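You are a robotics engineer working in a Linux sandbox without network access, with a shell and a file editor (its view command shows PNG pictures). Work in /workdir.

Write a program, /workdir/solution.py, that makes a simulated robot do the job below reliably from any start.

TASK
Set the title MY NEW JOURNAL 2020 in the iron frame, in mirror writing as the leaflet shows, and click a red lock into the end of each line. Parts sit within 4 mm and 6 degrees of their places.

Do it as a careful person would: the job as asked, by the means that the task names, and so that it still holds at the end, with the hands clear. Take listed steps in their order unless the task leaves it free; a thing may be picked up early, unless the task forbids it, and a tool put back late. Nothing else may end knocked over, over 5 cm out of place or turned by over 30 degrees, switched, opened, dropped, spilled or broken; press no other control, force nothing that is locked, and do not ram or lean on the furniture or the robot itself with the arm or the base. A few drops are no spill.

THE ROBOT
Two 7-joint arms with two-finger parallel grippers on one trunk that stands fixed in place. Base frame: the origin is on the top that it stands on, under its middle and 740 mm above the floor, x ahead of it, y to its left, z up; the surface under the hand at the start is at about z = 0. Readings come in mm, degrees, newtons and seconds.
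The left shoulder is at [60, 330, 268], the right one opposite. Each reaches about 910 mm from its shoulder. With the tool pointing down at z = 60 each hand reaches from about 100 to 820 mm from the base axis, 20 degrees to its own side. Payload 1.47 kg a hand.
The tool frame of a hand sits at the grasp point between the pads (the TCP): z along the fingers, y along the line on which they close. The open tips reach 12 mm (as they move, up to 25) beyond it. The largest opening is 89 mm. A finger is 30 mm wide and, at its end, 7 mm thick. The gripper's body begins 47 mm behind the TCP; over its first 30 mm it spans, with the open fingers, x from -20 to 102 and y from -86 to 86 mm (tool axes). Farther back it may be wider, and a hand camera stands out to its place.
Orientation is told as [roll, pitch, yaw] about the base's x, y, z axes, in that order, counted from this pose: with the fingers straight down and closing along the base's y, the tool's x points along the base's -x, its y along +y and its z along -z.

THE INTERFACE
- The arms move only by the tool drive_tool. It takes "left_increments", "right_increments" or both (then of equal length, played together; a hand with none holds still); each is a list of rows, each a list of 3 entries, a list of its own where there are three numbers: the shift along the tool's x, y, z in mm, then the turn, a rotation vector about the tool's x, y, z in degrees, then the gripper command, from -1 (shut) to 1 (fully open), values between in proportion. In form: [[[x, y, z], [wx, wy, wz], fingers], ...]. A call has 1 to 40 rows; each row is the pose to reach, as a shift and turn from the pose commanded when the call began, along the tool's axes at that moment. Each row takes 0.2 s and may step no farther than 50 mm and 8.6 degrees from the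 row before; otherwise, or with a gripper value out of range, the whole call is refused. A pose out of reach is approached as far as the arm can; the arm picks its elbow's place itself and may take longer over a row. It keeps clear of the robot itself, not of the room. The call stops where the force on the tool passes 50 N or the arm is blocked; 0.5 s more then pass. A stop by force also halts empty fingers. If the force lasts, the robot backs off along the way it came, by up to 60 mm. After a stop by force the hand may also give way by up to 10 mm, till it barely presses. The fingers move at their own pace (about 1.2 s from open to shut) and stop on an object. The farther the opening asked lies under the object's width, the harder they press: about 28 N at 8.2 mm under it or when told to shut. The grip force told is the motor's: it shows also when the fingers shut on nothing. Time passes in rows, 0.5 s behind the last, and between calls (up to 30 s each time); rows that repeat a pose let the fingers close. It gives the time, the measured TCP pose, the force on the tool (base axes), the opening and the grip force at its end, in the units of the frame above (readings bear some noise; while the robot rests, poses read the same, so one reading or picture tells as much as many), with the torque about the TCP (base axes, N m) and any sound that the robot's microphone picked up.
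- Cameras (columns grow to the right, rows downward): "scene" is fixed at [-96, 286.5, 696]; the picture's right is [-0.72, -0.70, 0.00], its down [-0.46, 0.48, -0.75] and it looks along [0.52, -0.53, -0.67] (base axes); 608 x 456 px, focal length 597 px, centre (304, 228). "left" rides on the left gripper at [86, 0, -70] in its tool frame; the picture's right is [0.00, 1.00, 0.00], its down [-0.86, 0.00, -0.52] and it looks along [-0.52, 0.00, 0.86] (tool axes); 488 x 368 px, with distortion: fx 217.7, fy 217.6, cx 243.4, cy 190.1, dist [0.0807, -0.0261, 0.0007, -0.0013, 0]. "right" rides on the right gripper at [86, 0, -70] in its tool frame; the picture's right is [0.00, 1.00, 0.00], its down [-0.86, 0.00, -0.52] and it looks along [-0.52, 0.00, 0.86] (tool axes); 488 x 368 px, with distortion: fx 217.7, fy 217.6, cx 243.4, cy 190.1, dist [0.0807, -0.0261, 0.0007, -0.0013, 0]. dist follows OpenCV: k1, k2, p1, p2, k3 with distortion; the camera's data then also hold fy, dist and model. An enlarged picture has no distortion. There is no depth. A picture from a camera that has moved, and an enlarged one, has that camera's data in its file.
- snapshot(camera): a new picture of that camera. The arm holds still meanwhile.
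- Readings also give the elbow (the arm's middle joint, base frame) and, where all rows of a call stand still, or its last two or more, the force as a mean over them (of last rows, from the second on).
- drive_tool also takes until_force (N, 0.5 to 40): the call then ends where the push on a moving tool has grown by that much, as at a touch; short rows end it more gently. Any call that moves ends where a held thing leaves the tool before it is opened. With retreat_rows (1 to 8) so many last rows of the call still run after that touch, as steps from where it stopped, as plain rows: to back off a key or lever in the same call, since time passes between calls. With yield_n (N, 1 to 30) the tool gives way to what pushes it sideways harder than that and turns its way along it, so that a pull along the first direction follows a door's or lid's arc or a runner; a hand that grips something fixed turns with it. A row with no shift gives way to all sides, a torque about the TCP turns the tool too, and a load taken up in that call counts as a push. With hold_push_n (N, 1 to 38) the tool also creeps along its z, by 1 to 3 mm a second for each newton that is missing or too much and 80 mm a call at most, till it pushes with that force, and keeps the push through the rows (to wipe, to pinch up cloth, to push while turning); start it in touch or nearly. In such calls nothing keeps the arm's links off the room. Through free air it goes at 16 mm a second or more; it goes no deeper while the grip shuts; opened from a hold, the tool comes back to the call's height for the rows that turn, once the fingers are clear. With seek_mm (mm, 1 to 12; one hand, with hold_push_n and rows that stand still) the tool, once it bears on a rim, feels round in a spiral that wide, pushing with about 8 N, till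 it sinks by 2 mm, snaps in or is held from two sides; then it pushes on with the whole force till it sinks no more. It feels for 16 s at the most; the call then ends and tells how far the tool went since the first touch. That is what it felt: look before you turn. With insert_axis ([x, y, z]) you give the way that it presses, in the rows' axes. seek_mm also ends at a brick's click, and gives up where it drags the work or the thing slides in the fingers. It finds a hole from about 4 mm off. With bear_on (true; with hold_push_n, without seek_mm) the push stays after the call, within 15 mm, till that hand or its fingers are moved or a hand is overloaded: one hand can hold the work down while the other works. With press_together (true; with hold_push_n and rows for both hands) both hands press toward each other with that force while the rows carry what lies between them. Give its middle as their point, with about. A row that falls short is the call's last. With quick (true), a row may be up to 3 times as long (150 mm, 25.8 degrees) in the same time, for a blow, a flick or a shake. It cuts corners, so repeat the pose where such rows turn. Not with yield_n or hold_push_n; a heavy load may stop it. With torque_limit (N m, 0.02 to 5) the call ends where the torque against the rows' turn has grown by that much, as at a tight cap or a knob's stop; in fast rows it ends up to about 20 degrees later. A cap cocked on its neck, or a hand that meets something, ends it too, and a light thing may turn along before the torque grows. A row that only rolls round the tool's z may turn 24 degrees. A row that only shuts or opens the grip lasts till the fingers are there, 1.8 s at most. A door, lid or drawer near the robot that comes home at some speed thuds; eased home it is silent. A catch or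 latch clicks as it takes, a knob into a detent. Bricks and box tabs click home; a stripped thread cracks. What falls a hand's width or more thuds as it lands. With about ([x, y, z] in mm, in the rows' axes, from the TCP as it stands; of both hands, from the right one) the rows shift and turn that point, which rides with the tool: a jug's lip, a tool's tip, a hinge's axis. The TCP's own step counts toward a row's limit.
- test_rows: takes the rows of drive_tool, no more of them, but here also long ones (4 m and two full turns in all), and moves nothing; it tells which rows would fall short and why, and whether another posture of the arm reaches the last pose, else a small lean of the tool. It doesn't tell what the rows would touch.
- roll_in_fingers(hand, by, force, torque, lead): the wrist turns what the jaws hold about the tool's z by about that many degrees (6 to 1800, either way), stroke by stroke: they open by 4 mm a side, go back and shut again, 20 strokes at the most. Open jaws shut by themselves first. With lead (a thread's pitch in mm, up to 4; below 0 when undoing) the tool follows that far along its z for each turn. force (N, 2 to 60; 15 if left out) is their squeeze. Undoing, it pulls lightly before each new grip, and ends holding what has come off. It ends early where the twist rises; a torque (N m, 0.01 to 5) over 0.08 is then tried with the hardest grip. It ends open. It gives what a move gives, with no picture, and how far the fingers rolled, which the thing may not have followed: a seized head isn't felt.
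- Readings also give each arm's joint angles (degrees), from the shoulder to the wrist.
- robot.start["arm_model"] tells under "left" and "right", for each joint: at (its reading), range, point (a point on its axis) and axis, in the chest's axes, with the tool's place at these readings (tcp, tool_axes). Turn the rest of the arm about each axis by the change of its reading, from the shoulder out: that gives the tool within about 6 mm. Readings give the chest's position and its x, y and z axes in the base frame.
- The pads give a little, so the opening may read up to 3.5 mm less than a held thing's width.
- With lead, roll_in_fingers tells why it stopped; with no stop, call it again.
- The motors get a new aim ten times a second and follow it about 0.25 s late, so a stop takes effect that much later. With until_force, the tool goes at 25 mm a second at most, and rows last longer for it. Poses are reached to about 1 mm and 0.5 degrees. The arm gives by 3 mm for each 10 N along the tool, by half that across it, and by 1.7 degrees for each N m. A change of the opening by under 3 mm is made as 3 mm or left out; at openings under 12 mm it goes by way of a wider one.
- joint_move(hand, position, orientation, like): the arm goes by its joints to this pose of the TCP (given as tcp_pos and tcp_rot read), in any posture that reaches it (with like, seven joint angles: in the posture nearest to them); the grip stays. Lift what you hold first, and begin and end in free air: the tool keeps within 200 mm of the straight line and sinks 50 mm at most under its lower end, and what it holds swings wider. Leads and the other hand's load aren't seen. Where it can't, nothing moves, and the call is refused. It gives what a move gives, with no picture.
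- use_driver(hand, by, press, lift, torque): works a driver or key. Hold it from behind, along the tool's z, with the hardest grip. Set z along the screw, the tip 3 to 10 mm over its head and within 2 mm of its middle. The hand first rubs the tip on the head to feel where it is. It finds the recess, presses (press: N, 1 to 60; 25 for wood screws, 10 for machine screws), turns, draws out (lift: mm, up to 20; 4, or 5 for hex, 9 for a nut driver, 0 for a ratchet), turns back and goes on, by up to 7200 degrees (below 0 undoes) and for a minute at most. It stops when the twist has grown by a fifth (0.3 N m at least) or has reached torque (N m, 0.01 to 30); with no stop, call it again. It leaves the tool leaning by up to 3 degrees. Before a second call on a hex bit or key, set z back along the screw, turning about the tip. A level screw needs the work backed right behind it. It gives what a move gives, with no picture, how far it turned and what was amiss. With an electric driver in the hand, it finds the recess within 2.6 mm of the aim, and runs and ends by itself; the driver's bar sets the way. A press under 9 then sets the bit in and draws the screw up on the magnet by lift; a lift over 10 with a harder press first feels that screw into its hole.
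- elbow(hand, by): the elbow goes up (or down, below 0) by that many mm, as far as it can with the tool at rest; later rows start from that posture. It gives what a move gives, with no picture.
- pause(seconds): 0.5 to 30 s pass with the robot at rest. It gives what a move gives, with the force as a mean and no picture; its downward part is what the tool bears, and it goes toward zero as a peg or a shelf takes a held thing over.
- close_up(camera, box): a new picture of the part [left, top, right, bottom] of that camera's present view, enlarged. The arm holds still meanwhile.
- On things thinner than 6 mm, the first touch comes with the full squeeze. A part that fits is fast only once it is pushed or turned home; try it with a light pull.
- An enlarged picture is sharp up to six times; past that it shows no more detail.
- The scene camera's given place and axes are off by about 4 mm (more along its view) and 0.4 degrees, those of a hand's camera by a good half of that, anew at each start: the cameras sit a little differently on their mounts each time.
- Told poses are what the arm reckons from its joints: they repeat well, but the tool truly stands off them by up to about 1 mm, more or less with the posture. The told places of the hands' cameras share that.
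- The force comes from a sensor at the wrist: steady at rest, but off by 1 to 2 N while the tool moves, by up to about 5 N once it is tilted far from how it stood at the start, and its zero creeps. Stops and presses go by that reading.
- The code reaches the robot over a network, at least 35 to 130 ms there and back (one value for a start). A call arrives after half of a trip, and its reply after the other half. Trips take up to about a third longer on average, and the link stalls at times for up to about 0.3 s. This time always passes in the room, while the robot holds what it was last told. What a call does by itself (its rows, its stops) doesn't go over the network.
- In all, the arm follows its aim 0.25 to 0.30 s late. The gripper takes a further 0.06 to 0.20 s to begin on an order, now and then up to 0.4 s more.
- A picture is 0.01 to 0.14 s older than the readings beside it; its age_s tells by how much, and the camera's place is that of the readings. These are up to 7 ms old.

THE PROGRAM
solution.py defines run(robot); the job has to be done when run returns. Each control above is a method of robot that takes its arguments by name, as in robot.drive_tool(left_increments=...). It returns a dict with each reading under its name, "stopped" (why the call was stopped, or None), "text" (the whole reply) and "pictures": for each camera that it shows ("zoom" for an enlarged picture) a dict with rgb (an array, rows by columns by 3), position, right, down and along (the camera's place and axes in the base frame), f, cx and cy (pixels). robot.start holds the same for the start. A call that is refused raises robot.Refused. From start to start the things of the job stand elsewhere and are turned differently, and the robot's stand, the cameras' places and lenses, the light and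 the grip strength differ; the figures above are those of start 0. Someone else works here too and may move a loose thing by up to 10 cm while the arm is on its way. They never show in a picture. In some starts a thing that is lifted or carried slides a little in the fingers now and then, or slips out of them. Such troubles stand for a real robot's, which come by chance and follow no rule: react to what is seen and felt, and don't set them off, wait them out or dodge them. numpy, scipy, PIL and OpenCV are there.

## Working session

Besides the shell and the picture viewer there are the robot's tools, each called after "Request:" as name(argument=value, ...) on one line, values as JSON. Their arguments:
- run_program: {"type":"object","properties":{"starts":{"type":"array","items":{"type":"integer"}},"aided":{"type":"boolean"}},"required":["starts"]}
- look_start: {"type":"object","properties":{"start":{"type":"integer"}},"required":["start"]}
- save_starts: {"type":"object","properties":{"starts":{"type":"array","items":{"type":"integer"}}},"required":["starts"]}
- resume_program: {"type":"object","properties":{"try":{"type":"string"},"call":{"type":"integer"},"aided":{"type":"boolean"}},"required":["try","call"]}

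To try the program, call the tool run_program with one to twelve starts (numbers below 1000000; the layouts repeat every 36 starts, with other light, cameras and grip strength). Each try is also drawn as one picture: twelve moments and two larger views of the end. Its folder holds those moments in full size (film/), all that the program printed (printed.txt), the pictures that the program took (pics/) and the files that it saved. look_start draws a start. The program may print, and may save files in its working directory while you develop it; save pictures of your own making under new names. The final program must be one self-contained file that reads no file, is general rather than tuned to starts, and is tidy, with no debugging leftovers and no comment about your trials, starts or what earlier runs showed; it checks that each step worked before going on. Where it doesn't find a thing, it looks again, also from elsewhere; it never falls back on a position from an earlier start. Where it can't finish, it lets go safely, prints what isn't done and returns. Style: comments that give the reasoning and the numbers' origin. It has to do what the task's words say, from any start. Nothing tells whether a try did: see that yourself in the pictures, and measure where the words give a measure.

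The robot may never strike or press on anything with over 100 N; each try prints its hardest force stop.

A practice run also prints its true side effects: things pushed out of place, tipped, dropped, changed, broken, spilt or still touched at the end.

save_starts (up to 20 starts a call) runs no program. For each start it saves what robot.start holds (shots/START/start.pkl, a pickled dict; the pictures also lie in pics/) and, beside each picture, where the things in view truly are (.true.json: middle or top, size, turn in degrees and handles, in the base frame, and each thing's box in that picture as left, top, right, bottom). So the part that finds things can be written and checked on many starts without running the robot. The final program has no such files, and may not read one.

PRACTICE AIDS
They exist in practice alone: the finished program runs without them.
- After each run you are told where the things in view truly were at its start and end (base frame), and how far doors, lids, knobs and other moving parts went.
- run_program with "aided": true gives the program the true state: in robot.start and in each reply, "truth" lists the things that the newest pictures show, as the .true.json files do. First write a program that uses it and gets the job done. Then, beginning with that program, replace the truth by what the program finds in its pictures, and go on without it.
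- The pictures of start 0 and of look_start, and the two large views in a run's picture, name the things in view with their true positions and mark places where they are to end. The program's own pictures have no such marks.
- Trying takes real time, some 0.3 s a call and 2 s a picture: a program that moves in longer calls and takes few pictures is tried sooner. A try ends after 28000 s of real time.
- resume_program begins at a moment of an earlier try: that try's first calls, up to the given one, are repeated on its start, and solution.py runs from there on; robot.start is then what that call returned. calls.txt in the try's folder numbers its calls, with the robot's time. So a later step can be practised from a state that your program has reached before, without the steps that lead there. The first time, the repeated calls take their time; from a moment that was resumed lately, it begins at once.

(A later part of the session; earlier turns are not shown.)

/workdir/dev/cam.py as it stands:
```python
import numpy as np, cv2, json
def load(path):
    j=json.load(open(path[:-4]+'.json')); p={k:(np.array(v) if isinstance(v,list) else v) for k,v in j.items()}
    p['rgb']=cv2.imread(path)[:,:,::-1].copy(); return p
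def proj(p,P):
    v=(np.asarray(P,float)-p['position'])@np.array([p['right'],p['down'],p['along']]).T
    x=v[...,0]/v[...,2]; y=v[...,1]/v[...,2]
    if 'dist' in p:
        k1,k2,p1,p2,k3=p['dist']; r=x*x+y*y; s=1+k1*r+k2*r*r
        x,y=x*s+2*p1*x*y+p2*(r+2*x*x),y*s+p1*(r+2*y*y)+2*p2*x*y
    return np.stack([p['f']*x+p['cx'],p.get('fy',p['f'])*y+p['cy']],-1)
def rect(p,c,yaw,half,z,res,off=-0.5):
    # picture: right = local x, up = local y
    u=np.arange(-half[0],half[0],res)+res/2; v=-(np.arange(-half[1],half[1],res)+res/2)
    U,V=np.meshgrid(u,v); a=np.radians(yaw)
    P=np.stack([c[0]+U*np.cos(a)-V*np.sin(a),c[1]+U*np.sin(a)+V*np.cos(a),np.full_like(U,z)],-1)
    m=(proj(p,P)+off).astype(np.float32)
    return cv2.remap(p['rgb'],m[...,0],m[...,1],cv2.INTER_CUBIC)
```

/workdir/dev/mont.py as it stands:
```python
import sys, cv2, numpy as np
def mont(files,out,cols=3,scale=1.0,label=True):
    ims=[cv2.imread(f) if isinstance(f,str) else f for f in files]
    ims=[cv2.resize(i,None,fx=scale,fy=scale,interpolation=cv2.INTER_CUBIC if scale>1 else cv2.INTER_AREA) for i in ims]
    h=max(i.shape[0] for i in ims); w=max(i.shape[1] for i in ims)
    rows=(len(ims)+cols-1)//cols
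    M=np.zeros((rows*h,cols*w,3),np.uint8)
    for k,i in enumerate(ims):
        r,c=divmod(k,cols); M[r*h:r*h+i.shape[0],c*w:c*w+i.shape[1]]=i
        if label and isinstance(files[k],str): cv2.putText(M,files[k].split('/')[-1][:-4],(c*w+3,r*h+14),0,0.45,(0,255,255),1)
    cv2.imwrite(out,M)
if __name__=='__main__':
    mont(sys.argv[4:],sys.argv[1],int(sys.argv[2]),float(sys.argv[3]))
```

```bash
cd /workdir; cat dev/common.py dev/xlib2.py dev/kin.py; cat solution.py | tail -60
```

```text
import glob, json, sys, os, pickle, time
import numpy as np, cv2
sys.path.insert(0,'/workdir/dev')
from mont import mont
def source(upto='99'):
    return ''.join(open(f).read()+'\n\n' for f in sorted(glob.glob('/workdir/src/*.py')) if os.path.basename(f)[:2]<=upto)
def loadpic(path):
    j=json.load(open(path[:-4]+'.json')); p=dict(j); p['rgb']=cv2.imread(path)[:,:,::-1].copy(); return p
_a=np.array([-.5182,0,.8552]); _d=np.array([-.8552,0,-.5182])
CAMT=np.eye(4); CAMT[:3]=np.array([[0,1,0],_d,_a,[86,0,-70]]).T
def hand_from_pic(p):
    C=np.eye(4); C[:3]=np.array([p[k] for k in('right','down','along','position')]).T
    return C@np.linalg.inv(CAMT)@np.diag([-1.,1,-1,1])
def draw(view,pts,img=None,col=(0,255,0),k=2):
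    if img is None: img=cv2.resize(view.rgb[:,:,::-1],None,fx=k,fy=k,interpolation=cv2.INTER_CUBIC)
    for u in (view.pixels(pts)+0.5)*k-0.5:
        if np.all(np.abs(u)<5000): cv2.circle(img,(int(round(u[0]*8)),int(round(u[1]*8))),8,col,-1,cv2.LINE_AA,3)
    return img
import numpy as np, cv2, pickle, json, time
from scipy.spatial.transform import Rotation as Rot
R0=np.diag([-1.,1,-1])
def rot(rpy): return Rot.from_euler('xyz',rpy,degrees=True).as_matrix()@R0
def planar(h,p,yaw):
    sg=-1 if h=='left' else 1
    d=np.array(p,float)-[60,-330*sg,268]; az=np.degrees(np.arctan2(d[1],d[0]))
    r=np.hypot(d[0],d[1])-76; z=d[2]+246.9
    a=np.hypot(293,52.5); b=np.hypot(342.5,77.5); D=np.hypot(r,z)
    al=np.degrees(np.arctan2(52.5,293)); be=np.degrees(np.arctan2(77.5,342.5))
    q2=np.degrees(np.arctan2(r,z)-np.arccos((a*a+D*D-b*b)/(2*a*D)))-al
    q4=180-np.degrees(np.arccos((a*a+b*b-D*D)/(2*a*b)))+al+be
    q7=(180-(yaw-az)+180)%360-180
    return [sg*az,q2,0,q4,0,180-q2-q4,sg*q7]
class X:
    def __init__(s,robot,h,g=1.):
        s.r=robot; s.st=robot.start; s.h=h; s.g=g; s.sync()
    def sync(s): s.p=np.array(s.st[s.h+'_tcp_pos']); s.R=rot(s.st[s.h+'_tcp_rot'])
    def show(s,tag=''):
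        st=s.st;h=s.h
        print(tag,'|t',st['time_s'],st[h+'_tcp_pos'],st[h+'_tcp_rot'],'F',st[h+'_force'],'T',st[h+'_ft_torque'],'w',st[h+'_gripper_width'],st[h+'_grip_force'],'stop',st['stopped'],{k:v for k,v in st.items() if 'sound' in k or 'heard' in k})
    def go(s,p,rpy=None,g=None,step=40,turn=8,hold=0,tag='',**kw):
        R=s.R if rpy is None else rot(rpy)
        if g is not None: s.g=g
        p=np.array(p,float); d=s.R.T@(p-s.p); w=Rot.from_matrix(s.R.T@R).as_rotvec(degrees=True)
        n=int(max(1,np.ceil(np.linalg.norm(d)/step),np.ceil(np.linalg.norm(w)/turn)))
        rows=[[(d*k/n).tolist(),(w*k/n).tolist(),s.g] for k in range(1,n+1)]; rows+=[rows[-1]]*hold
        s.st=s.r.drive_tool(**{s.h+'_increments':rows},**kw)
        if s.st['stopped'] or kw.get('hold_push_n'):
            m=np.array(s.st[s.h+'_tcp_pos']); u=p-s.p; L=np.linalg.norm(u)
            s.p=s.p+u/L*((m-s.p)@u/L) if L>0 and not kw.get('hold_push_n') else m
        else: s.p=p; s.R=R
        s.show('%s go %s'%(tag,np.round(p,1)))
        return s.st
    def jm(s,p,yaw):
        s.st=s.r.joint_move(hand=s.h,position=[float(v) for v in p],orientation=[0,0,float(yaw)],like=[float(v) for v in planar(s.h,p,yaw)])
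        s.p=np.array(p,float); s.R=rot([0,0,yaw]); s.show('jm')
    def pause(s,t=0.5,show=True):
        s.st=s.r.pause(seconds=t)
        if show: s.show(' pause')
    def zoom(s,P,rad):
        p=np.array(s.st[s.h+'_tcp_pos']);Ra=rot(s.st[s.h+'_tcp_rot']); c=p+Ra@np.array([86,0,-70.])
        A=Ra@np.array([[0,1,0],[-.8552,0,-.5182],[-.5182,0,.8552]]).T
        v=A.T@(np.array(P,float)-c); u=217.7*v[:2]/v[2]+[243.4,190.1]; r=217.7*rad/v[2]
        box=[max(0,u[0]-r*1.326),max(0,u[1]-r),min(488,u[0]+r*1.326),min(368,u[1]+r)]
        return s.r.close_up(camera=s.h,box=[float(b) for b in box])
    def snap(s): return s.r.snapshot(camera=s.h)
def G(w): return w/44.5-1
import numpy as np, pickle
from scipy.spatial.transform import Rotation as Rot
d=pickle.load(open('/workdir/shots/0/start.pkl','rb'))
for h in ('left','right'):
    m=d['arm_model'][h]
    P=np.array(m['point']); A=np.array(m['axis']); q=np.array(m['at']); tcp=np.array(m['tcp']); TA=np.array(m['tool_axes'])
    # undo the joints to get the zero posture
    for j in range(6,-1,-1):
        R=Rot.from_rotvec(-np.radians(q[j])*A[j]/np.linalg.norm(A[j])).as_matrix()
        for k in range(j+1,7):
            P[k]=P[j]+R@(P[k]-P[j]); A[k]=R@A[k]
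        tcp=P[j]+R@(tcp-P[j]); TA=TA@R.T
    print(h); print(np.round(P,1)); print(np.round(A,3)); print(np.round(tcp,1)); print(np.round(TA,3))
    q7=(180-(yaw-az)+180)%360-180
    return [sg*az,q2,0,q4,0,180-q2-q4,sg*q7]
class X:
    def __init__(s,robot,h,g=1.):
        s.r=robot; s.st=robot.start; s.h=h; s.g=g; s.sync()
    def sync(s): s.p=np.array(s.st[s.h+'_tcp_pos']); s.R=rot(s.st[s.h+'_tcp_rot'])
    def show(s,tag=''):
        st=s.st;h=s.h
        print(tag,'|t',st['time_s'],st[h+'_tcp_pos'],st[h+'_tcp_rot'],'F',st[h+'_force'],'T',st[h+'_ft_torque'],'w',st[h+'_gripper_width'],st[h+'_grip_force'],'stop',st['stopped'],{k:v for k,v in st.items() if 'sound' in k or 'heard' in k})
    def go(s,p,rpy=None,g=None,step=40,turn=8,hold=0,tag='',**kw):
        R=s.R if rpy is None else rot(rpy)
        if g is not None: s.g=g
        p=np.array(p,float); d=s.R.T@(p-s.p); w=Rot.from_matrix(s.R.T@R).as_rotvec(degrees=True)
        n=int(max(1,np.ceil(np.linalg.norm(d)/step),np.ceil(np.linalg.norm(w)/turn)))
        rows=[[(d*k/n).tolist(),(w*k/n).tolist(),s.g] for k in range(1,n+1)]; rows+=[rows[-1]]*hold
        s.st=s.r.drive_tool(**{s.h+'_increments':rows},**kw)
        if s.st['stopped'] or kw.get('hold_push_n'):
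            m=np.array(s.st[s.h+'_tcp_pos']); u=p-s.p; L=np.linalg.norm(u)
            s.p=s.p+u/L*((m-s.p)@u/L) if L>0 and not kw.get('hold_push_n') else m
        else: s.p=p; s.R=R
        s.show('%s go %s'%(tag,np.round(p,1)))
        return s.st
    def jm(s,p,yaw):
        s.st=s.r.joint_move(hand=s.h,position=[float(v) for v in p],orientation=[0,0,float(yaw)],like=[float(v) for v in planar(s.h,p,yaw)])
        s.p=np.array(p,float); s.R=rot([0,0,yaw]); s.show('jm')
    def pause(s,t=0.5,show=True):
        s.st=s.r.pause(seconds=t)
        if show: s.show(' pause')
    def zoom(s,P,rad):
        p=np.array(s.st[s.h+'_tcp_pos']);Ra=rot(s.st[s.h+'_tcp_rot']); c=p+Ra@np.array([86,0,-70.])
        A=Ra@np.array([[0,1,0],[-.8552,0,-.5182],[-.5182,0,.8552]]).T
        v=A.T@(np.array(P,float)-c); u=217.7*v[:2]/v[2]+[243.4,190.1]; r=217.7*rad/v[2]
        box=[max(0,u[0]-r*1.326),max(0,u[1]-r),min(488,u[0]+r*1.326),min(368,u[1]+r)]
        return s.r.close_up(camera=s.h,box=[float(b) for b in box])
    def snap(s): return s.r.snapshot(camera=s.h)
def G(w): return w/44.5-1
def extra(x):
    known=('time_s','left_','right_','chest','right joints')
    e=[l for l in x.st['text'].split('\n') if not l.startswith(known)]
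    if e: print('   EXTRA',[l[:90] for l in e], [k for k in x.st if not k.startswith(known)])
def show(s,tag=''):
    st=s.st;h=s.h
    print(tag[:30],st[h+'_tcp_pos'],'F',st[h+'_force'],'w',st[h+'_gripper_width'],'STOP' if st['stopped'] else '')
X.show=show
def run(robot):
    robot.start=robot.pause(seconds=0.5)
    x=X(robot,'right',g=-1); x.p=np.array([422,-294.8,40.6]); x.R=rot([0,0,-90])
    x.go([422,-294.8,43]); x.go(x.p,g=G(34)); extra(x); x.go([422,-294.8,70]); x.pause(show=False); x.zoom([422,-302,20],30)
    x.go([422,-302,70],g=-1)
    x.go([422,-302,56]); x.go([422,-302,48],step=0.4,until_force=2,tag='locktop'); extra(x); x.pause()
    for k in range(14):
        x.go(x.p+[0,0,-1],tag='press'); extra(x)
        if x.st['right_force'][2]>35: break
    x.pause(); x.go([422,-302,70]); x.go([422,-302,56]); x.go([422,-302,48],step=0.4,until_force=2,tag='locktop'); x.pause()
    x.go([422,-302,70]); x.zoom([422,-302,20],30)
    x.go([422,-360,60]); x.go([422,-360,38]); x.go([422,-360,28],step=0.4,until_force=2,tag='floor'); x.pause()
    x.go([422,-360,60]); x.go([398.5,-360,60]); x.go([398.5,-360,46]); x.go([398.5,-360,38],step=0.4,until_force=2,tag='wood'); x.pause()
    x.go([398.5,-360,70]); x.go([422,-433,70]); x.go([422,-433,61]); x.go([422,-433,52],step=0.4,until_force=2,tag='M'); x.pause()
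    x.go([422,-433,70]); x.go([260,-370,70]); x.go([260,-370,30]); x.go([260,-370,20],step=0.4,until_force=2,tag='table'); x.pause()
    x.go([260,-370,70])
```

View /workdir/start0/pics/000_scene.png

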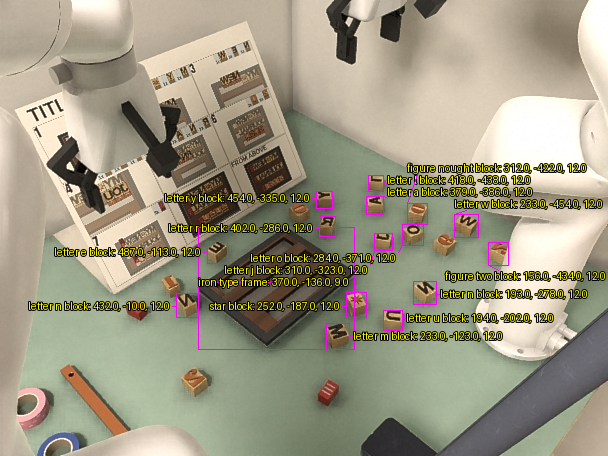

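```bash
cd /workdir; cat dev/armfit.py dev/trace.py dev/t_room.py dev/t_recog.py; ls shots/4 shots/4/pics; ls v | head -80; python3 - <<'E'
import pickle
d=pickle.load(open('/workdir/shots/4/start.pkl','rb'))
print(d.keys()); print(d['text'])
print({k:(v if k!='rgb' else v.shape) for k,v in d['pictures']['right'].items()})
E
```

```text
import sys; sys.path.insert(0,'dev')
from cam import *; from mont import mont
from xlib import rvm, PT
import pickle
# link index (0 = after joint 1 ...), start, end, radius; zero posture, from the shoulder
CAPS=[(-1,(0,0,-250),(0,0,0),48),
(0,(0,-8,0),(0,30,0),48),
(1,(0,82,0),(0,82,115),48),(1,(0,82,112),(0,0,112),46),
(2,(0,0,110),(0,0,210),45),(2,(0,0,210),(12,30,280),44),(2,(12,30,280),(52,25,293),45),
(3,(52,25,293),(52,-70,293),46),(3,(52,-70,293),(-25,-65,360),45),(3,(-25,-65,360),(-25,0,360),44),
(4,(-25,0,360),(-25,0,480),43),(4,(-25,0,480),(-25,-62,570),32),(4,(-25,-62,570),(-25,-58,635),38),
(5,(-25,-20,635),(-25,5,635),45),(5,(-25,0,635),(-101,0,640),42),(5,(-50,0,660),(-101,0,690),39),(5,(-101,0,640),(-101,0,720),39)]
def frames(q,sg=1):
    R=np.eye(3); p=np.array([60,-330.*sg,268]); F={-1:(R,p,PT[0])}
    for j in range(7):
        R=R@rvm([0,0,sg] if j%2==0 else [0,1,0],q[j]); F[j]=(R,p,PT[j]); p=p+R@(PT[j+1]-PT[j])
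    return F
def over(p,q,sg=1,S=1.5):
    im=cv2.resize(p['rgb'][:,:,::-1],None,fx=S,fy=S); F=frames(q,sg)
    cols=[(0,0,255),(0,160,0),(255,0,0),(0,160,255),(255,0,255),(200,200,0),(0,0,0)]
    dirs=np.random.RandomState(0).randn(400,3); dirs/=np.linalg.norm(dirs,axis=1)[:,None]
    for l,a,b,r in CAPS:
        R,o,z=F[l]; pts=np.vstack([o+R@(np.array(c)-z)+r*dirs for c in (a,b)])
        if ((pts-p['position'])@p['along']).min()<50: continue
        cv2.polylines(im,[cv2.convexHull((proj(p,pts)*S).astype(np.int32))],True,cols[l+1],1,cv2.LINE_AA)
    return im
d='runs/009_start5/pics/'
ims=[over(load(d+f),q) for f,q in (('008_zoom.png',[-1.1,-27.9,1.1,148.0,0.6,60.0,89.7]),('026_zoom.png',[-42.5,-10.5,-2.5,141.9,-0.8,48.7,-14.4]),('030_zoom.png',[-78.5,-12.0,-2.3,143.4,-0.6,48.6,-0.5]),('037_zoom.png',[52.2,-31.7,1.3,159.4,1.1,52.0,12.9]))]
for s in (7,16,3,6):
    st=pickle.load(open(f'shots/{s}/start.pkl','rb')); ims.append(over(st['pictures']['scene'],st['right_joint angles' if s==3 else 'left_joint angles'],1 if s==3 else -1,S=1.2))
mont([ims[k] for k in (1,2,3,4,5,6)],'v/a.png',3,scale=0.8)
import sys; sys.path.insert(0,'/workdir/dev')
from common import *
exec(source('10'))
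np.set_printoptions(suppress=True,precision=2,linewidth=170)
MOUNT=[-0.09,0.31,-0.5,0.51,-0.18,0.28]
A='runs/008_start4/pics/%03d_zoom.png'; B='runs/010_start4/pics/%03d_zoom.png'
L=[('9',A%12,228,-588,None,24),('U',A%30,473,-607,-31,20),('Y',A%35,541,-693,106,21),('A',A%41,493,-515,-176,22),('2',A%53,494,-345,56,22),('2',A%83,324,-205,-168,22),
('N',A%95,318,-131,-150,20),('N',A%89,260,-134,145,20),('M',A%101,250,-290,2,23),('0',A%107,199,-438,-53,27),('*',A%113,146,-470,-14,21),
('L',B%5,284,-603,-77,18),('0',B%8,347,-613,None,27),('W',B%12,403,-587,116,30),('J',B%15,418,-524,-99,16),('#',B%18,393,-217,-138,16),('1',B%22,479,-215,-100,16),('R',B%25,439,-143,-74,21),('E',B%29,424,-85,-45,19),('O',B%56,104,-208,153,22),('O',B%59,104,-208,153,22),
('#',B%32,393,-217,-138,16),('R',B%35,439,-143,-74,21),('N',B%36,318,-131,-150,20),('E',B%37,424,-85,-45,19)]
def box_edges(w,d,h,eye):
    c=[(-w/2,-d/2),(w/2,-d/2),(w/2,d/2),(-w/2,d/2)]; n=[(0,-1),(1,0),(0,1),(-1,0)]
    vis=[np.dot(n[i],eye[:2]-np.array(c[i]))/eye[2]*h>1.2 for i in range(4)]
    S=[]
    for i in range(4):
        a,b=c[i],c[(i+1)%4]; S.append(((*a,h),(*b,h)))
        if vis[i]: S.append(((*a,0),(*b,0)))
        if vis[i] or vis[i-1]: S.append(((*a,0),(*a,h)))
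    return S
def warm(v,x,y):
    g=np.stack(np.meshgrid(np.arange(-30,30,.5)+x,np.arange(-30,30,.5)+y),-1); P=np.dstack([g,np.full(g.shape[:2],15)])
    c=lookup(v.rgb,v.pixels(P)).astype(float); m=(c[...,0]>c[...,1]*1.0).astype(np.uint8)
    n,lab,st,ce=cv2.connectedComponentsWithStats(m); k=1+np.argmax(st[1:,4]); r=cv2.minAreaRect(g[lab==k].astype(np.float32)); return r
res=[];ims=[]
for name,f,x,y,yaw,w in L:
    v=View(loadpic(f),MOUNT if name!='O' else None); h=18.4 if name=='#' else 20
    r=warm(v,x,y)
    starts=[(x+dx,y+dy,yaw) for dx in(-2,0) for dy in (-1,1.5)] if yaw is not None else [(*r[0],r[2]+k*90) for k in (0,1)]
    best=None
    for x0,y0,a0 in starts:
        eye=moved(np.linalg.inv(pose(x0,y0,0,a0)),v.eye); P,T=along(box_edges(w,26,h,eye),0.7)
        def px(p,v,P): return v.pixels(moved(pose(p[0],p[1],p[4],p[2]),P*[1+p[3]/w,1,1+p[5]/h]))
        p,s=fit_edges([(v,P,T,v.scale([x,y,20]))],px,[x0,y0,a0,0,0,0],[4,4,5,.3 if yaw is not None else 3,.03 if name!='O' else 1.5,.03 if eye[2]>150 else 1],[3,2,1.5,1,.6,.4,.3])
        if best is None or s>best[1]: best=(p,s,P)
    p,s,P=best; print(name,f[-12:-9],'pose',p[:3],'w %.2f'%(w+p[3]),'z %.2f h %.2f'%(p[4],h+p[5]),'sup %.2f'%s,'eye',moved(np.linalg.inv(pose(p[0],p[1],0,p[2])),v.eye).round())
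    res.append((name,f,p,w+p[3],h+p[5]))
    g=np.stack(np.meshgrid(np.arange(-17,17,.125)+.0625,-(np.arange(-15,15,.125)+.0625)),-1); zt=h+p[5]+(0.6 if name=='#' else 3.2)
    im=lookup(v.rgb,v.pixels(moved(pose(p[0],p[1],p[4],p[2]),np.dstack([g,np.full(g.shape[:2],zt)]))))[:,:,::-1].copy()
    np.save('v/g_%02d.npy'%len(ims),im)
    W=w+p[3]; cv2.rectangle(im,(int((17-W/2)*8),16),(int((17+W/2)*8),224),(255,0,0),1); cv2.putText(im,str(len(ims)),(2,14),0,.5,(0,0,255),1); ims.append(im)
pickle.dump(res,open('v/trace.pkl','wb')); mont(ims,'v/a.png',6,1)
import sys; sys.path.insert(0,'/workdir/dev')
from common import *
exec(source('30'))
ims=[]
for s in range(18):
    d=pickle.load(open(f'/workdir/shots/{s}/start.pkl','rb')); R=Room(); t=time.time(); out=[]
    tr=[o for f in glob.glob(f'/workdir/shots/{s}/pics/*.true.json') for o in (lambda j: j if isinstance(j,list) else j.get('things',j))(json.load(open(f)))]
    for c in('right','left','scene'):
        v=View(d['pictures'][c]); R.add(v); out.append(R.wall)
        sc,T=search_frame(v,table_tint(v)); out.append('%.2f %s %d'%(sc,T[:2,3],yaw_of(T)))
    fr=[o for o in tr if 'frame' in str(o)][:1]
    print(s,out,'%.1fs'%(time.time()-t),[ (o.get('middle'),o.get('turn')) for o in fr])
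    im=np.dstack([R.table*120,R.table*200,R.table*120]).astype(np.uint8); im[(MAP[...,0]>=R.foot)]+=np.uint8([0,0,110]); im[MAP[...,1]<R.wall]+=np.uint8([110,0,0])
    for o in tr:
        if 'middle' in o: i,j=cell_of(*np.array(o['middle'][:2])); cv2.circle(im,(int(j),int(i)),3,(0,255,255),-1)
    ims.append(im[::-1,::-1].copy())
mont(ims,'v/a.png',4,.75)
import sys; sys.path.insert(0,'/workdir/dev')
from common import *
exec(source('20'))
np.set_printoptions(suppress=True,precision=2,linewidth=170)
MOUNT=[-0.09,0.31,-0.5,0.51,-0.18,0.28]
res=pickle.load(open('v/trace.pkl','rb')); t=time.time(); templates(); print('templ',time.time()-t)
res+=[('M','runs/011_start4/pics/007_zoom.png',[249.5,-289.4,2],0,0),('M','runs/011_start4/pics/011_zoom.png',[249.5,-289.4,2],0,0),('M','runs/011_start4/pics/014_zoom.png',[249.5,-289.4,2],0,0),('#','runs/012_start4/pics/052_zoom.png',[391.5,-216,-138],0,0)]
ims=[]
for name,f,p,w,h in res:
    v=View(loadpic(f),MOUNT); t=time.time(); pl=pose(p[0]+3,p[1]-4,0)
    r=read_face(v,pl); out=[]
    for s,k,T in r[:4]:
        T,sup=fit_part(v,k,T,(2,2,0,4,0,0)); out.append('%s %.2f/%.2f/%.2f'%(k.name,s,k.likeness(v,T),sup))
    t=time.time()-t; c,k,T=recognise(v,pl)
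    print(name,k.name,'%.2f'%c,T[:2,3]-p[:2],round(wrap(yaw_of(T)-p[2],k.period),1),' | '.join(out),'%.2fs'%t)
    ims.append(draw(v,moved(T,k.edges(moved(np.linalg.inv(T),v.eye))[0]),k=1))
mont(ims[-12:],'v/a.png',4,1)
shots/4:
pics
start.pkl

shots/4/pics:
000_left.json
000_left.png
000_left.true.json
000_right.json
000_right.png
000_right.true.json
000_scene.json
000_scene.png
000_scene.true.json
a.png
b.png
big.png
g_00.npy
g_01.npy
g_02.npy
g_03.npy
g_04.npy
g_05.npy
g_06.npy
g_07.npy
g_08.npy
g_09.npy
g_10.npy
g_11.npy
g_12.npy
g_13.npy
g_14.npy
g_15.npy
g_16.npy
g_17.npy
g_18.npy
g_19.npy
g_20.npy
g_21.npy
g_22.npy
g_23.npy
g_24.npy
leaf.png
m0.png
m1.png
poly.pkl
trace.pkl
dict_keys(['stopped', 'text', 'time_s', 'left_tcp_pos', 'left_tcp_rot', 'left_force', 'left_ft_torque', 'left_gripper_width', 'left_grip_force', 'left_joint angles', 'left_elbow', 'right_tcp_pos', 'right_tcp_rot', 'right_force', 'right_ft_torque', 'right_gripper_width', 'right_grip_force', 'right_joint angles', 'right_elbow', 'chest position', 'chest axes', 'pictures', 'arm_model'])
time_s: 0.0
left_tcp_pos: [387.1, -55.9, 313.5]
left_tcp_rot: [0.1, 0.1, 0.2]
left_force: [0.0, 0.0, 0.0]
left_ft_torque: [0.0, 0.0, 0.0]
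left_gripper_width: 88.8
left_grip_force: 0.3
left_joint angles: [44.6, 5.3, 5.4, 96.5, -0.5, 78.4, -129.8]
left_elbow: [113.0, 270.9, 555.3]
right_tcp_pos: [152.7, -608.6, 258.0]
right_tcp_rot: [-0.1, 0.1, 0.2]
right_force: [0.0, 0.0, 0.0]
right_ft_torque: [0.0, 0.0, 0.0]
right_gripper_width: 88.8
right_grip_force: 0.1
right_joint angles: [-69.3, -36.5, -1.7, 144.1, -1.2, 72.4, 109.5]
right_elbow: [12.0, -207.1, 535.0]
chest position: [0.1, 0.0, 268.1]
chest axes: [[1.0, 0.0, 0.0], [0.0, 1.0, 0.0], [0.0, 0.0, 1.0]]
{'position': array([  66.2, -608.2,  328.7]), 'right': array([-2.8e-03,  1.0e+00,  4.0e-04]), 'down': array([0.8575, 0.0022, 0.5144]), 'along': array([ 0.5144,  0.0018, -0.8576]), 'f': 217.7, 'cx': 243.4, 'cy': 190.1, 'fy': 217.6, 'dist': array([ 0.0807, -0.0261,  0.0007, -0.0013,  0.    ]), 'model': 'radial', 'age_s': 0.086, 'rgb': (368, 488, 3)}
```

View /workdir/v/leaf.png

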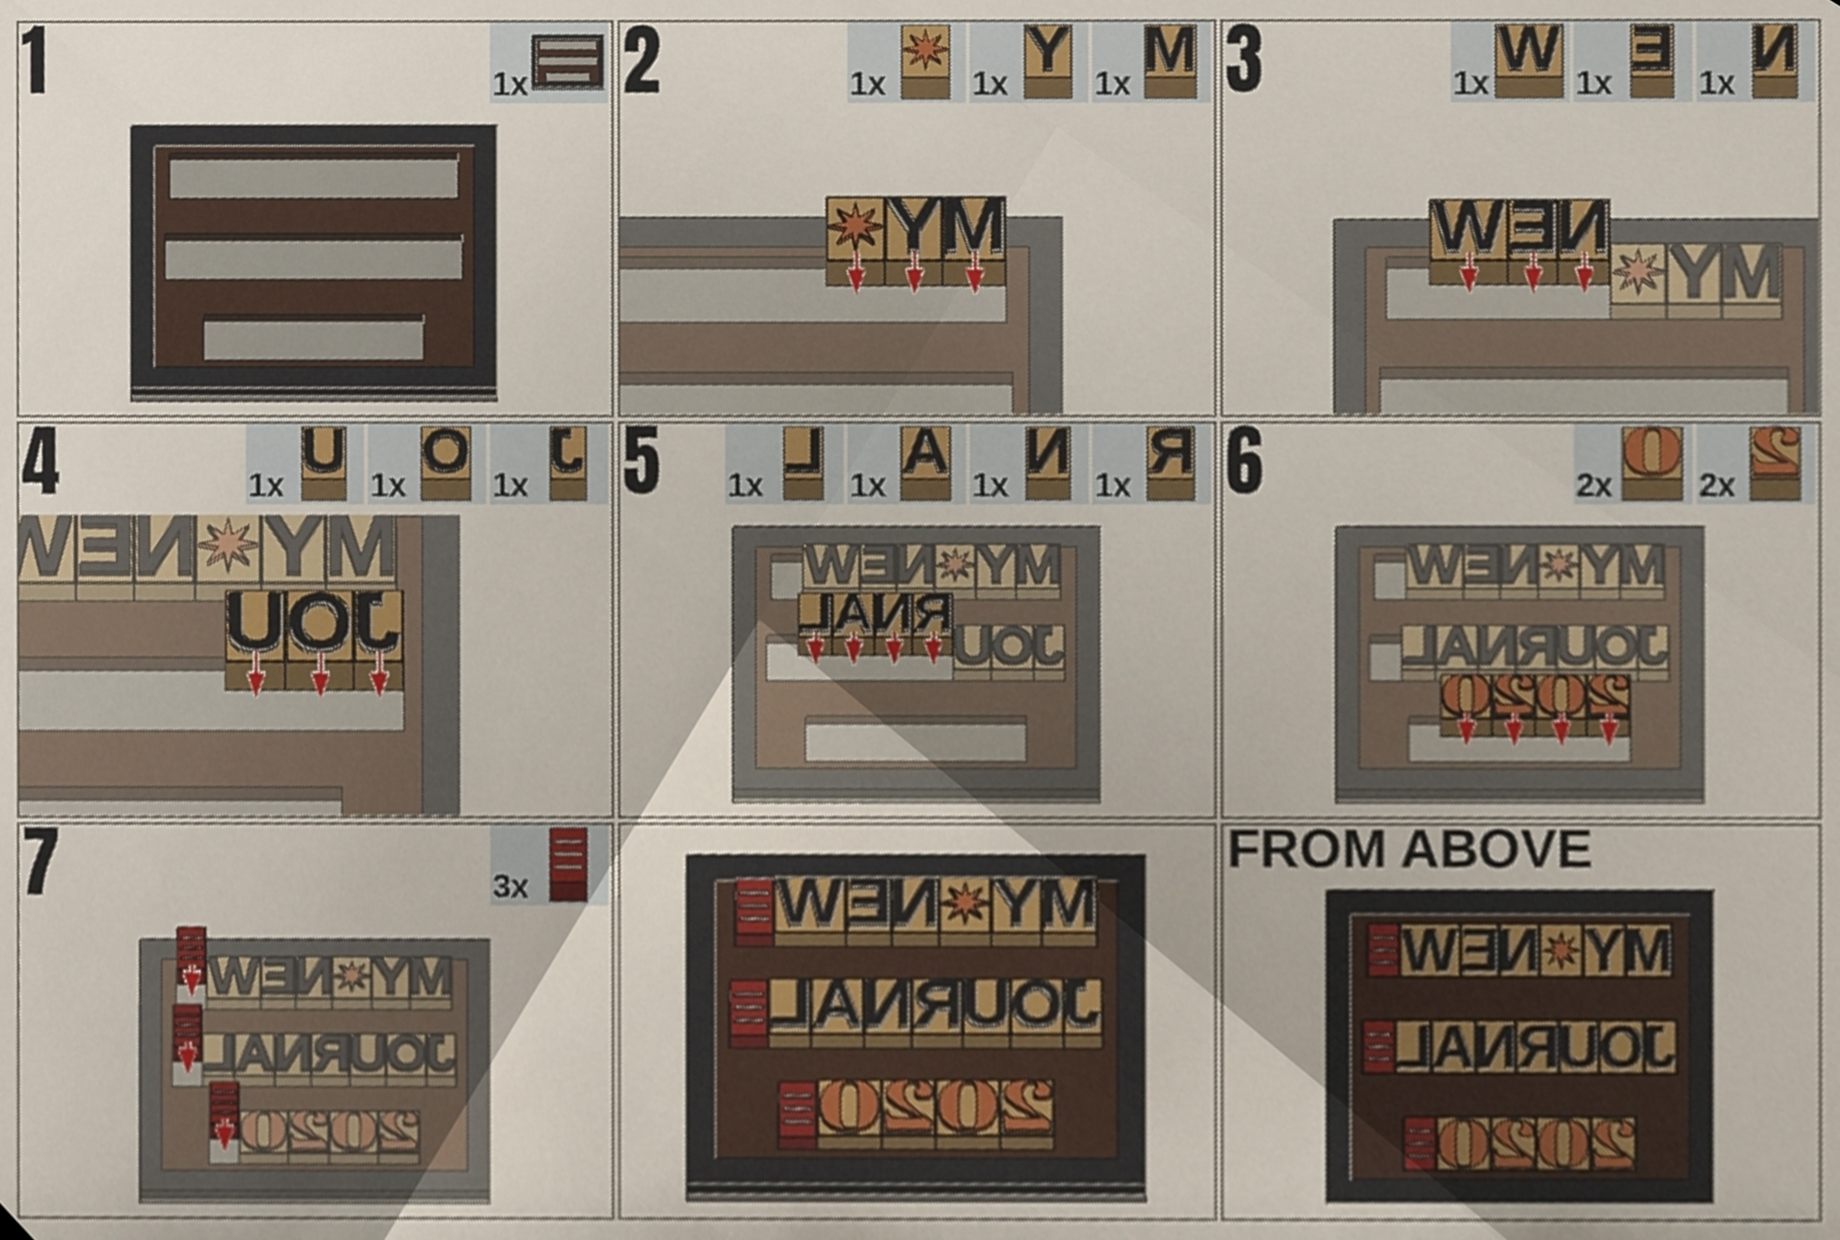

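```bash
cd /workdir; cat runs/013_start4/calls.txt | cut -c1-200 | head -80; ls runs/013_start4 runs/013_start4/pics; cat runs/012_start4/printed.txt | cut -c1-200| head -80
```

```text
1 3.1 s joint_move
2 9.3 s joint_move
3 10.8 s drive_tool
4 11.9 s pause
5 11.9 s snapshot
6 12.0 s close_up
7 14.7 s drive_tool
8 15.8 s pause
9 15.8 s close_up
10 17.3 s drive_tool
11 18.3 s pause
12 18.4 s close_up
13 19.4 s drive_tool
14 20.5 s pause
15 20.5 s snapshot
16 20.6 s close_up
17 22.8 s joint_move
18 24.0 s drive_tool
19 25.1 s pause
20 25.1 s snapshot
21 25.2 s close_up
22 29.8 s drive_tool
23 30.8 s pause
24 31.9 s pause
25 32.7 s drive_tool
26 33.8 s pause
27 35.5 s drive_tool
28 36.5 s pause
29 36.6 s close_up
30 38.9 s drive_tool
31 39.9 s pause
32 40.0 s close_up
33 40.8 s drive_tool
34 41.8 s pause
35 43.0 s drive_tool
36 44.1 s pause
37 44.1 s close_up
38 45.2 s drive_tool
39 47.6 s joint_move
40 48.9 s drive_tool
41 51.2 s drive_tool
42 52.6 s drive_tool
43 52.6 s close_up
44 53.6 s drive_tool
45 55.6 s joint_move
46 56.8 s drive_tool
47 57.9 s pause
48 58.0 s snapshot
49 58.0 s close_up
50 61.1 s drive_tool
51 62.2 s pause
52 62.3 s close_up
53 63.1 s drive_tool
54 63.9 s drive_tool
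55 64.7 s drive_tool
56 65.5 s drive_tool
57 66.3 s drive_tool
58 67.1 s drive_tool
59 67.9 s drive_tool
60 68.7 s drive_tool
61 69.8 s pause
62 70.8 s pause
63 71.6 s drive_tool
64 72.6 s drive_tool
65 73.4 s drive_tool
66 74.5 s pause
67 74.5 s close_up
68 75.9 s drive_tool
69 76.7 s drive_tool
70 79.8 s drive_tool
71 80.8 s pause
72 81.7 s drive_tool
73 82.5 s drive_tool
74 83.3 s drive_tool
75 84.1 s drive_tool
76 84.9 s drive_tool
77 85.7 s drive_tool
78 86.5 s drive_tool
79 87.3 s drive_tool
80 88.1 s drive_tool
runs/013_start4:
calls.txt
film
film.png
pics
printed.txt
solution.py

runs/013_start4/pics:
082_zoom.json
082_zoom.png
111_zoom.json
111_zoom.png
 go [ 422.  -427.2   44. ] |t 32.7 [421.8, -427.4, 42.9] [0.1, 0.2, -90.0] F [0.3, 0.1, 0.6] T [-0.02, 0.01, 0.01] w 25.9 28.0 stop None {}
 pause |t 33.8 [421.9, -427.4, 42.9] [0.1, 0.2, -90.0] F [-0.2, 0.0, 0.5] T [0.0, -0.01, 0.0] w 25.9 28.1 stop None {}
slide go [ 422. -437.   44.] |t 35.5 [422.0, -428.2, 42.9] [0.1, 0.3, -90.0] F [0.2, 1.0, 0.4] T [-0.02, 0.01, 0.02] w 25.9 28.2 stop stopped in row 6 (right hand): the force on the tool changed by as
 pause |t 36.5 [422.0, -428.2, 42.9] [0.1, 0.2, -90.0] F [0.3, 0.4, 0.4] T [0.0, 0.01, 0.01] w 25.9 27.9 stop None {}
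push go [ 422.  -432.2   44. ] |t 38.9 [421.9, -428.4, 42.9] [0.1, 0.5, -89.7] F [-0.1, 0.4, 0.4] T [0.03, -0.01, -0.01] w 25.9 27.2 stop stopped in row 8 (right hand): the force on the tool changed b
 pause |t 39.9 [421.9, -428.0, 42.9] [0.1, -0.2, -90.1] F [0.3, 1.4, 0.2] T [0.03, -0.01, 0.02] w 25.9 28.1 stop None {}
 go [ 422.  -426.9   44. ] |t 40.8 [422.0, -426.5, 43.0] [0.1, -0.2, -90.2] F [0.0, 0.0, 0.2] T [-0.02, -0.02, 0.0] w 25.9 27.6 stop None {}
 pause |t 41.8 [422.0, -426.4, 43.0] [0.1, -0.2, -90.2] F [0.1, 0.1, 0.3] T [-0.03, -0.01, 0.0] w 25.9 28.5 stop None {}
 go [ 422.  -426.9   44. ] |t 43.0 [421.9, -426.4, 42.9] [0.1, -0.2, -90.2] F [0.0, 0.0, 0.3] T [-0.01, 0.0, 0.0] w 34.0 0.1 stop None {}
 pause |t 44.1 [421.9, -426.4, 42.9] [0.1, -0.2, -90.2] F [0.0, 0.1, 0.1] T [-0.01, 0.0, 0.0] w 34.0 0.0 stop None {}
 go [ 422.  -426.9  110. ] |t 45.2 [421.8, -427.0, 109.3] [0.1, 0.0, -90.2] F [0.1, 0.1, -0.3] T [-0.02, 0.01, 0.0] w 34.0 0.0 stop None {}
jm |t 47.6 [398.7, -210.9, 109.9] [0.0, -0.1, -138.0] F [0.1, 0.0, -0.1] T [0.0, 0.01, 0.0] w 34.0 0.1 stop None {}
 go [ 398.9 -211.6   75. ] |t 48.9 [398.8, -211.8, 75.2] [0.0, -0.1, -138.0] F [0.1, 0.0, 0.2] T [0.01, 0.01, 0.0] w 42.2 0.1 stop None {}
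 go [ 398.9 -211.6   34. ] |t 51.2 [399.0, -211.4, 34.0] [-0.1, -0.1, -138.0] F [-0.1, 0.1, 0.1] T [-0.02, -0.02, 0.01] w 42.2 0.0 stop None {}
 go [ 398.9 -211.6   34. ] |t 52.6 [398.7, -211.5, 33.8] [-0.1, -0.1, -138.0] F [0.1, -0.1, 0.4] T [-0.01, 0.02, 0.0] w 25.9 27.8 stop None {}
 go [ 398.9 -211.6  110. ] |t 53.6 [398.7, -211.7, 109.7] [0.0, -0.1, -138.0] F [0.5, 0.1, 0.1] T [-0.02, 0.07, 0.0] w 25.9 27.7 stop None {}
jm |t 55.6 [421.7, -294.7, 110.1] [0.0, 0.1, -90.3] F [0.1, 0.3, -0.3] T [-0.05, 0.02, 0.0] w 25.9 27.7 stop None {}
 go [ 422.  -294.8   55. ] |t 56.8 [421.8, -294.8, 54.4] [-0.1, 0.1, -90.3] F [-0.2, 0.1, -0.4] T [-0.01, -0.03, 0.0] w 25.9 27.8 stop None {}
 pause |t 57.9 [422.0, -294.6, 55.1] [0.0, 0.1, -90.3] F [0.2, 0.0, -0.2] T [0.0, 0.02, 0.0] w 25.9 27.9 stop None {}
down go [ 422.  -294.8   39. ] |t 61.1 [422.2, -294.7, 48.6] [0.0, 0.0, -90.2] F [0.2, 0.0, 0.0] T [-0.01, 0.03, 0.0] w 25.9 27.4 stop stopped in row 13 (right hand): the force on the tool changed by 
 pause |t 62.2 [422.2, -294.7, 48.7] [0.0, 0.0, -90.2] F [-0.3, -0.1, 0.0] T [0.01, -0.01, 0.0] w 25.9 27.8 stop None {}
press go [ 422.  -294.8   47.6] |t 63.1 [421.9, -294.8, 47.4] [0.0, 0.0, -90.2] F [-0.1, 0.1, -0.1] T [-0.02, 0.01, 0.0] w 25.9 27.9 stop None {}
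[]
press go [ 422.  -294.8   46.6] |t 63.9 [422.2, -294.8, 46.3] [0.0, 0.0, -90.2] F [0.1, 0.2, 0.0] T [-0.02, 0.01, 0.01] w 25.9 27.8 stop None {}
[]
press go [ 422.  -294.8   45.6] |t 64.7 [422.2, -294.8, 46.5] [0.0, 0.0, -90.2] F [0.3, 0.0, 0.1] T [0.0, 0.05, 0.01] w 25.9 27.5 stop None {}
[]
press go [ 422.  -294.8   44.6] |t 65.5 [422.1, -294.2, 44.8] [0.0, 0.1, -90.1] F [-0.1, 0.7, 0.2] T [0.01, 0.0, 0.0] w 25.9 28.3 stop None {}
[]
press go [ 422.  -294.8   43.6] |t 66.3 [422.1, -294.3, 43.7] [0.0, 0.0, -90.2] F [0.1, 0.5, 0.1] T [0.0, 0.02, 0.0] w 25.9 27.7 stop None {}
[]
press go [ 422.  -294.8   42.6] |t 67.1 [422.0, -294.2, 42.9] [0.0, 0.0, -90.2] F [0.2, 0.3, 0.7] T [-0.01, 0.03, 0.01] w 25.9 28.0 stop None {}
[]
press go [ 422.  -294.8   41.6] |t 67.9 [422.1, -294.2, 42.8] [0.0, 0.0, -90.2] F [-0.7, 0.3, 2.7] T [-0.06, 0.04, 0.0] w 25.9 28.1 stop None {}
[]
press go [ 422.  -294.8   40.6] |t 68.7 [422.1, -294.3, 42.8] [0.1, 0.0, -90.1] F [-1.0, 1.5, 4.8] T [-0.02, 0.04, 0.0] w 25.9 27.5 stop None {}
[]
 pause |t 69.8 [422.1, -294.3, 42.8] [0.1, 0.0, -90.1] F [-0.8, 1.4, 4.7] T [-0.02, 0.06, 0.0] w 25.9 28.0 stop None {}
```

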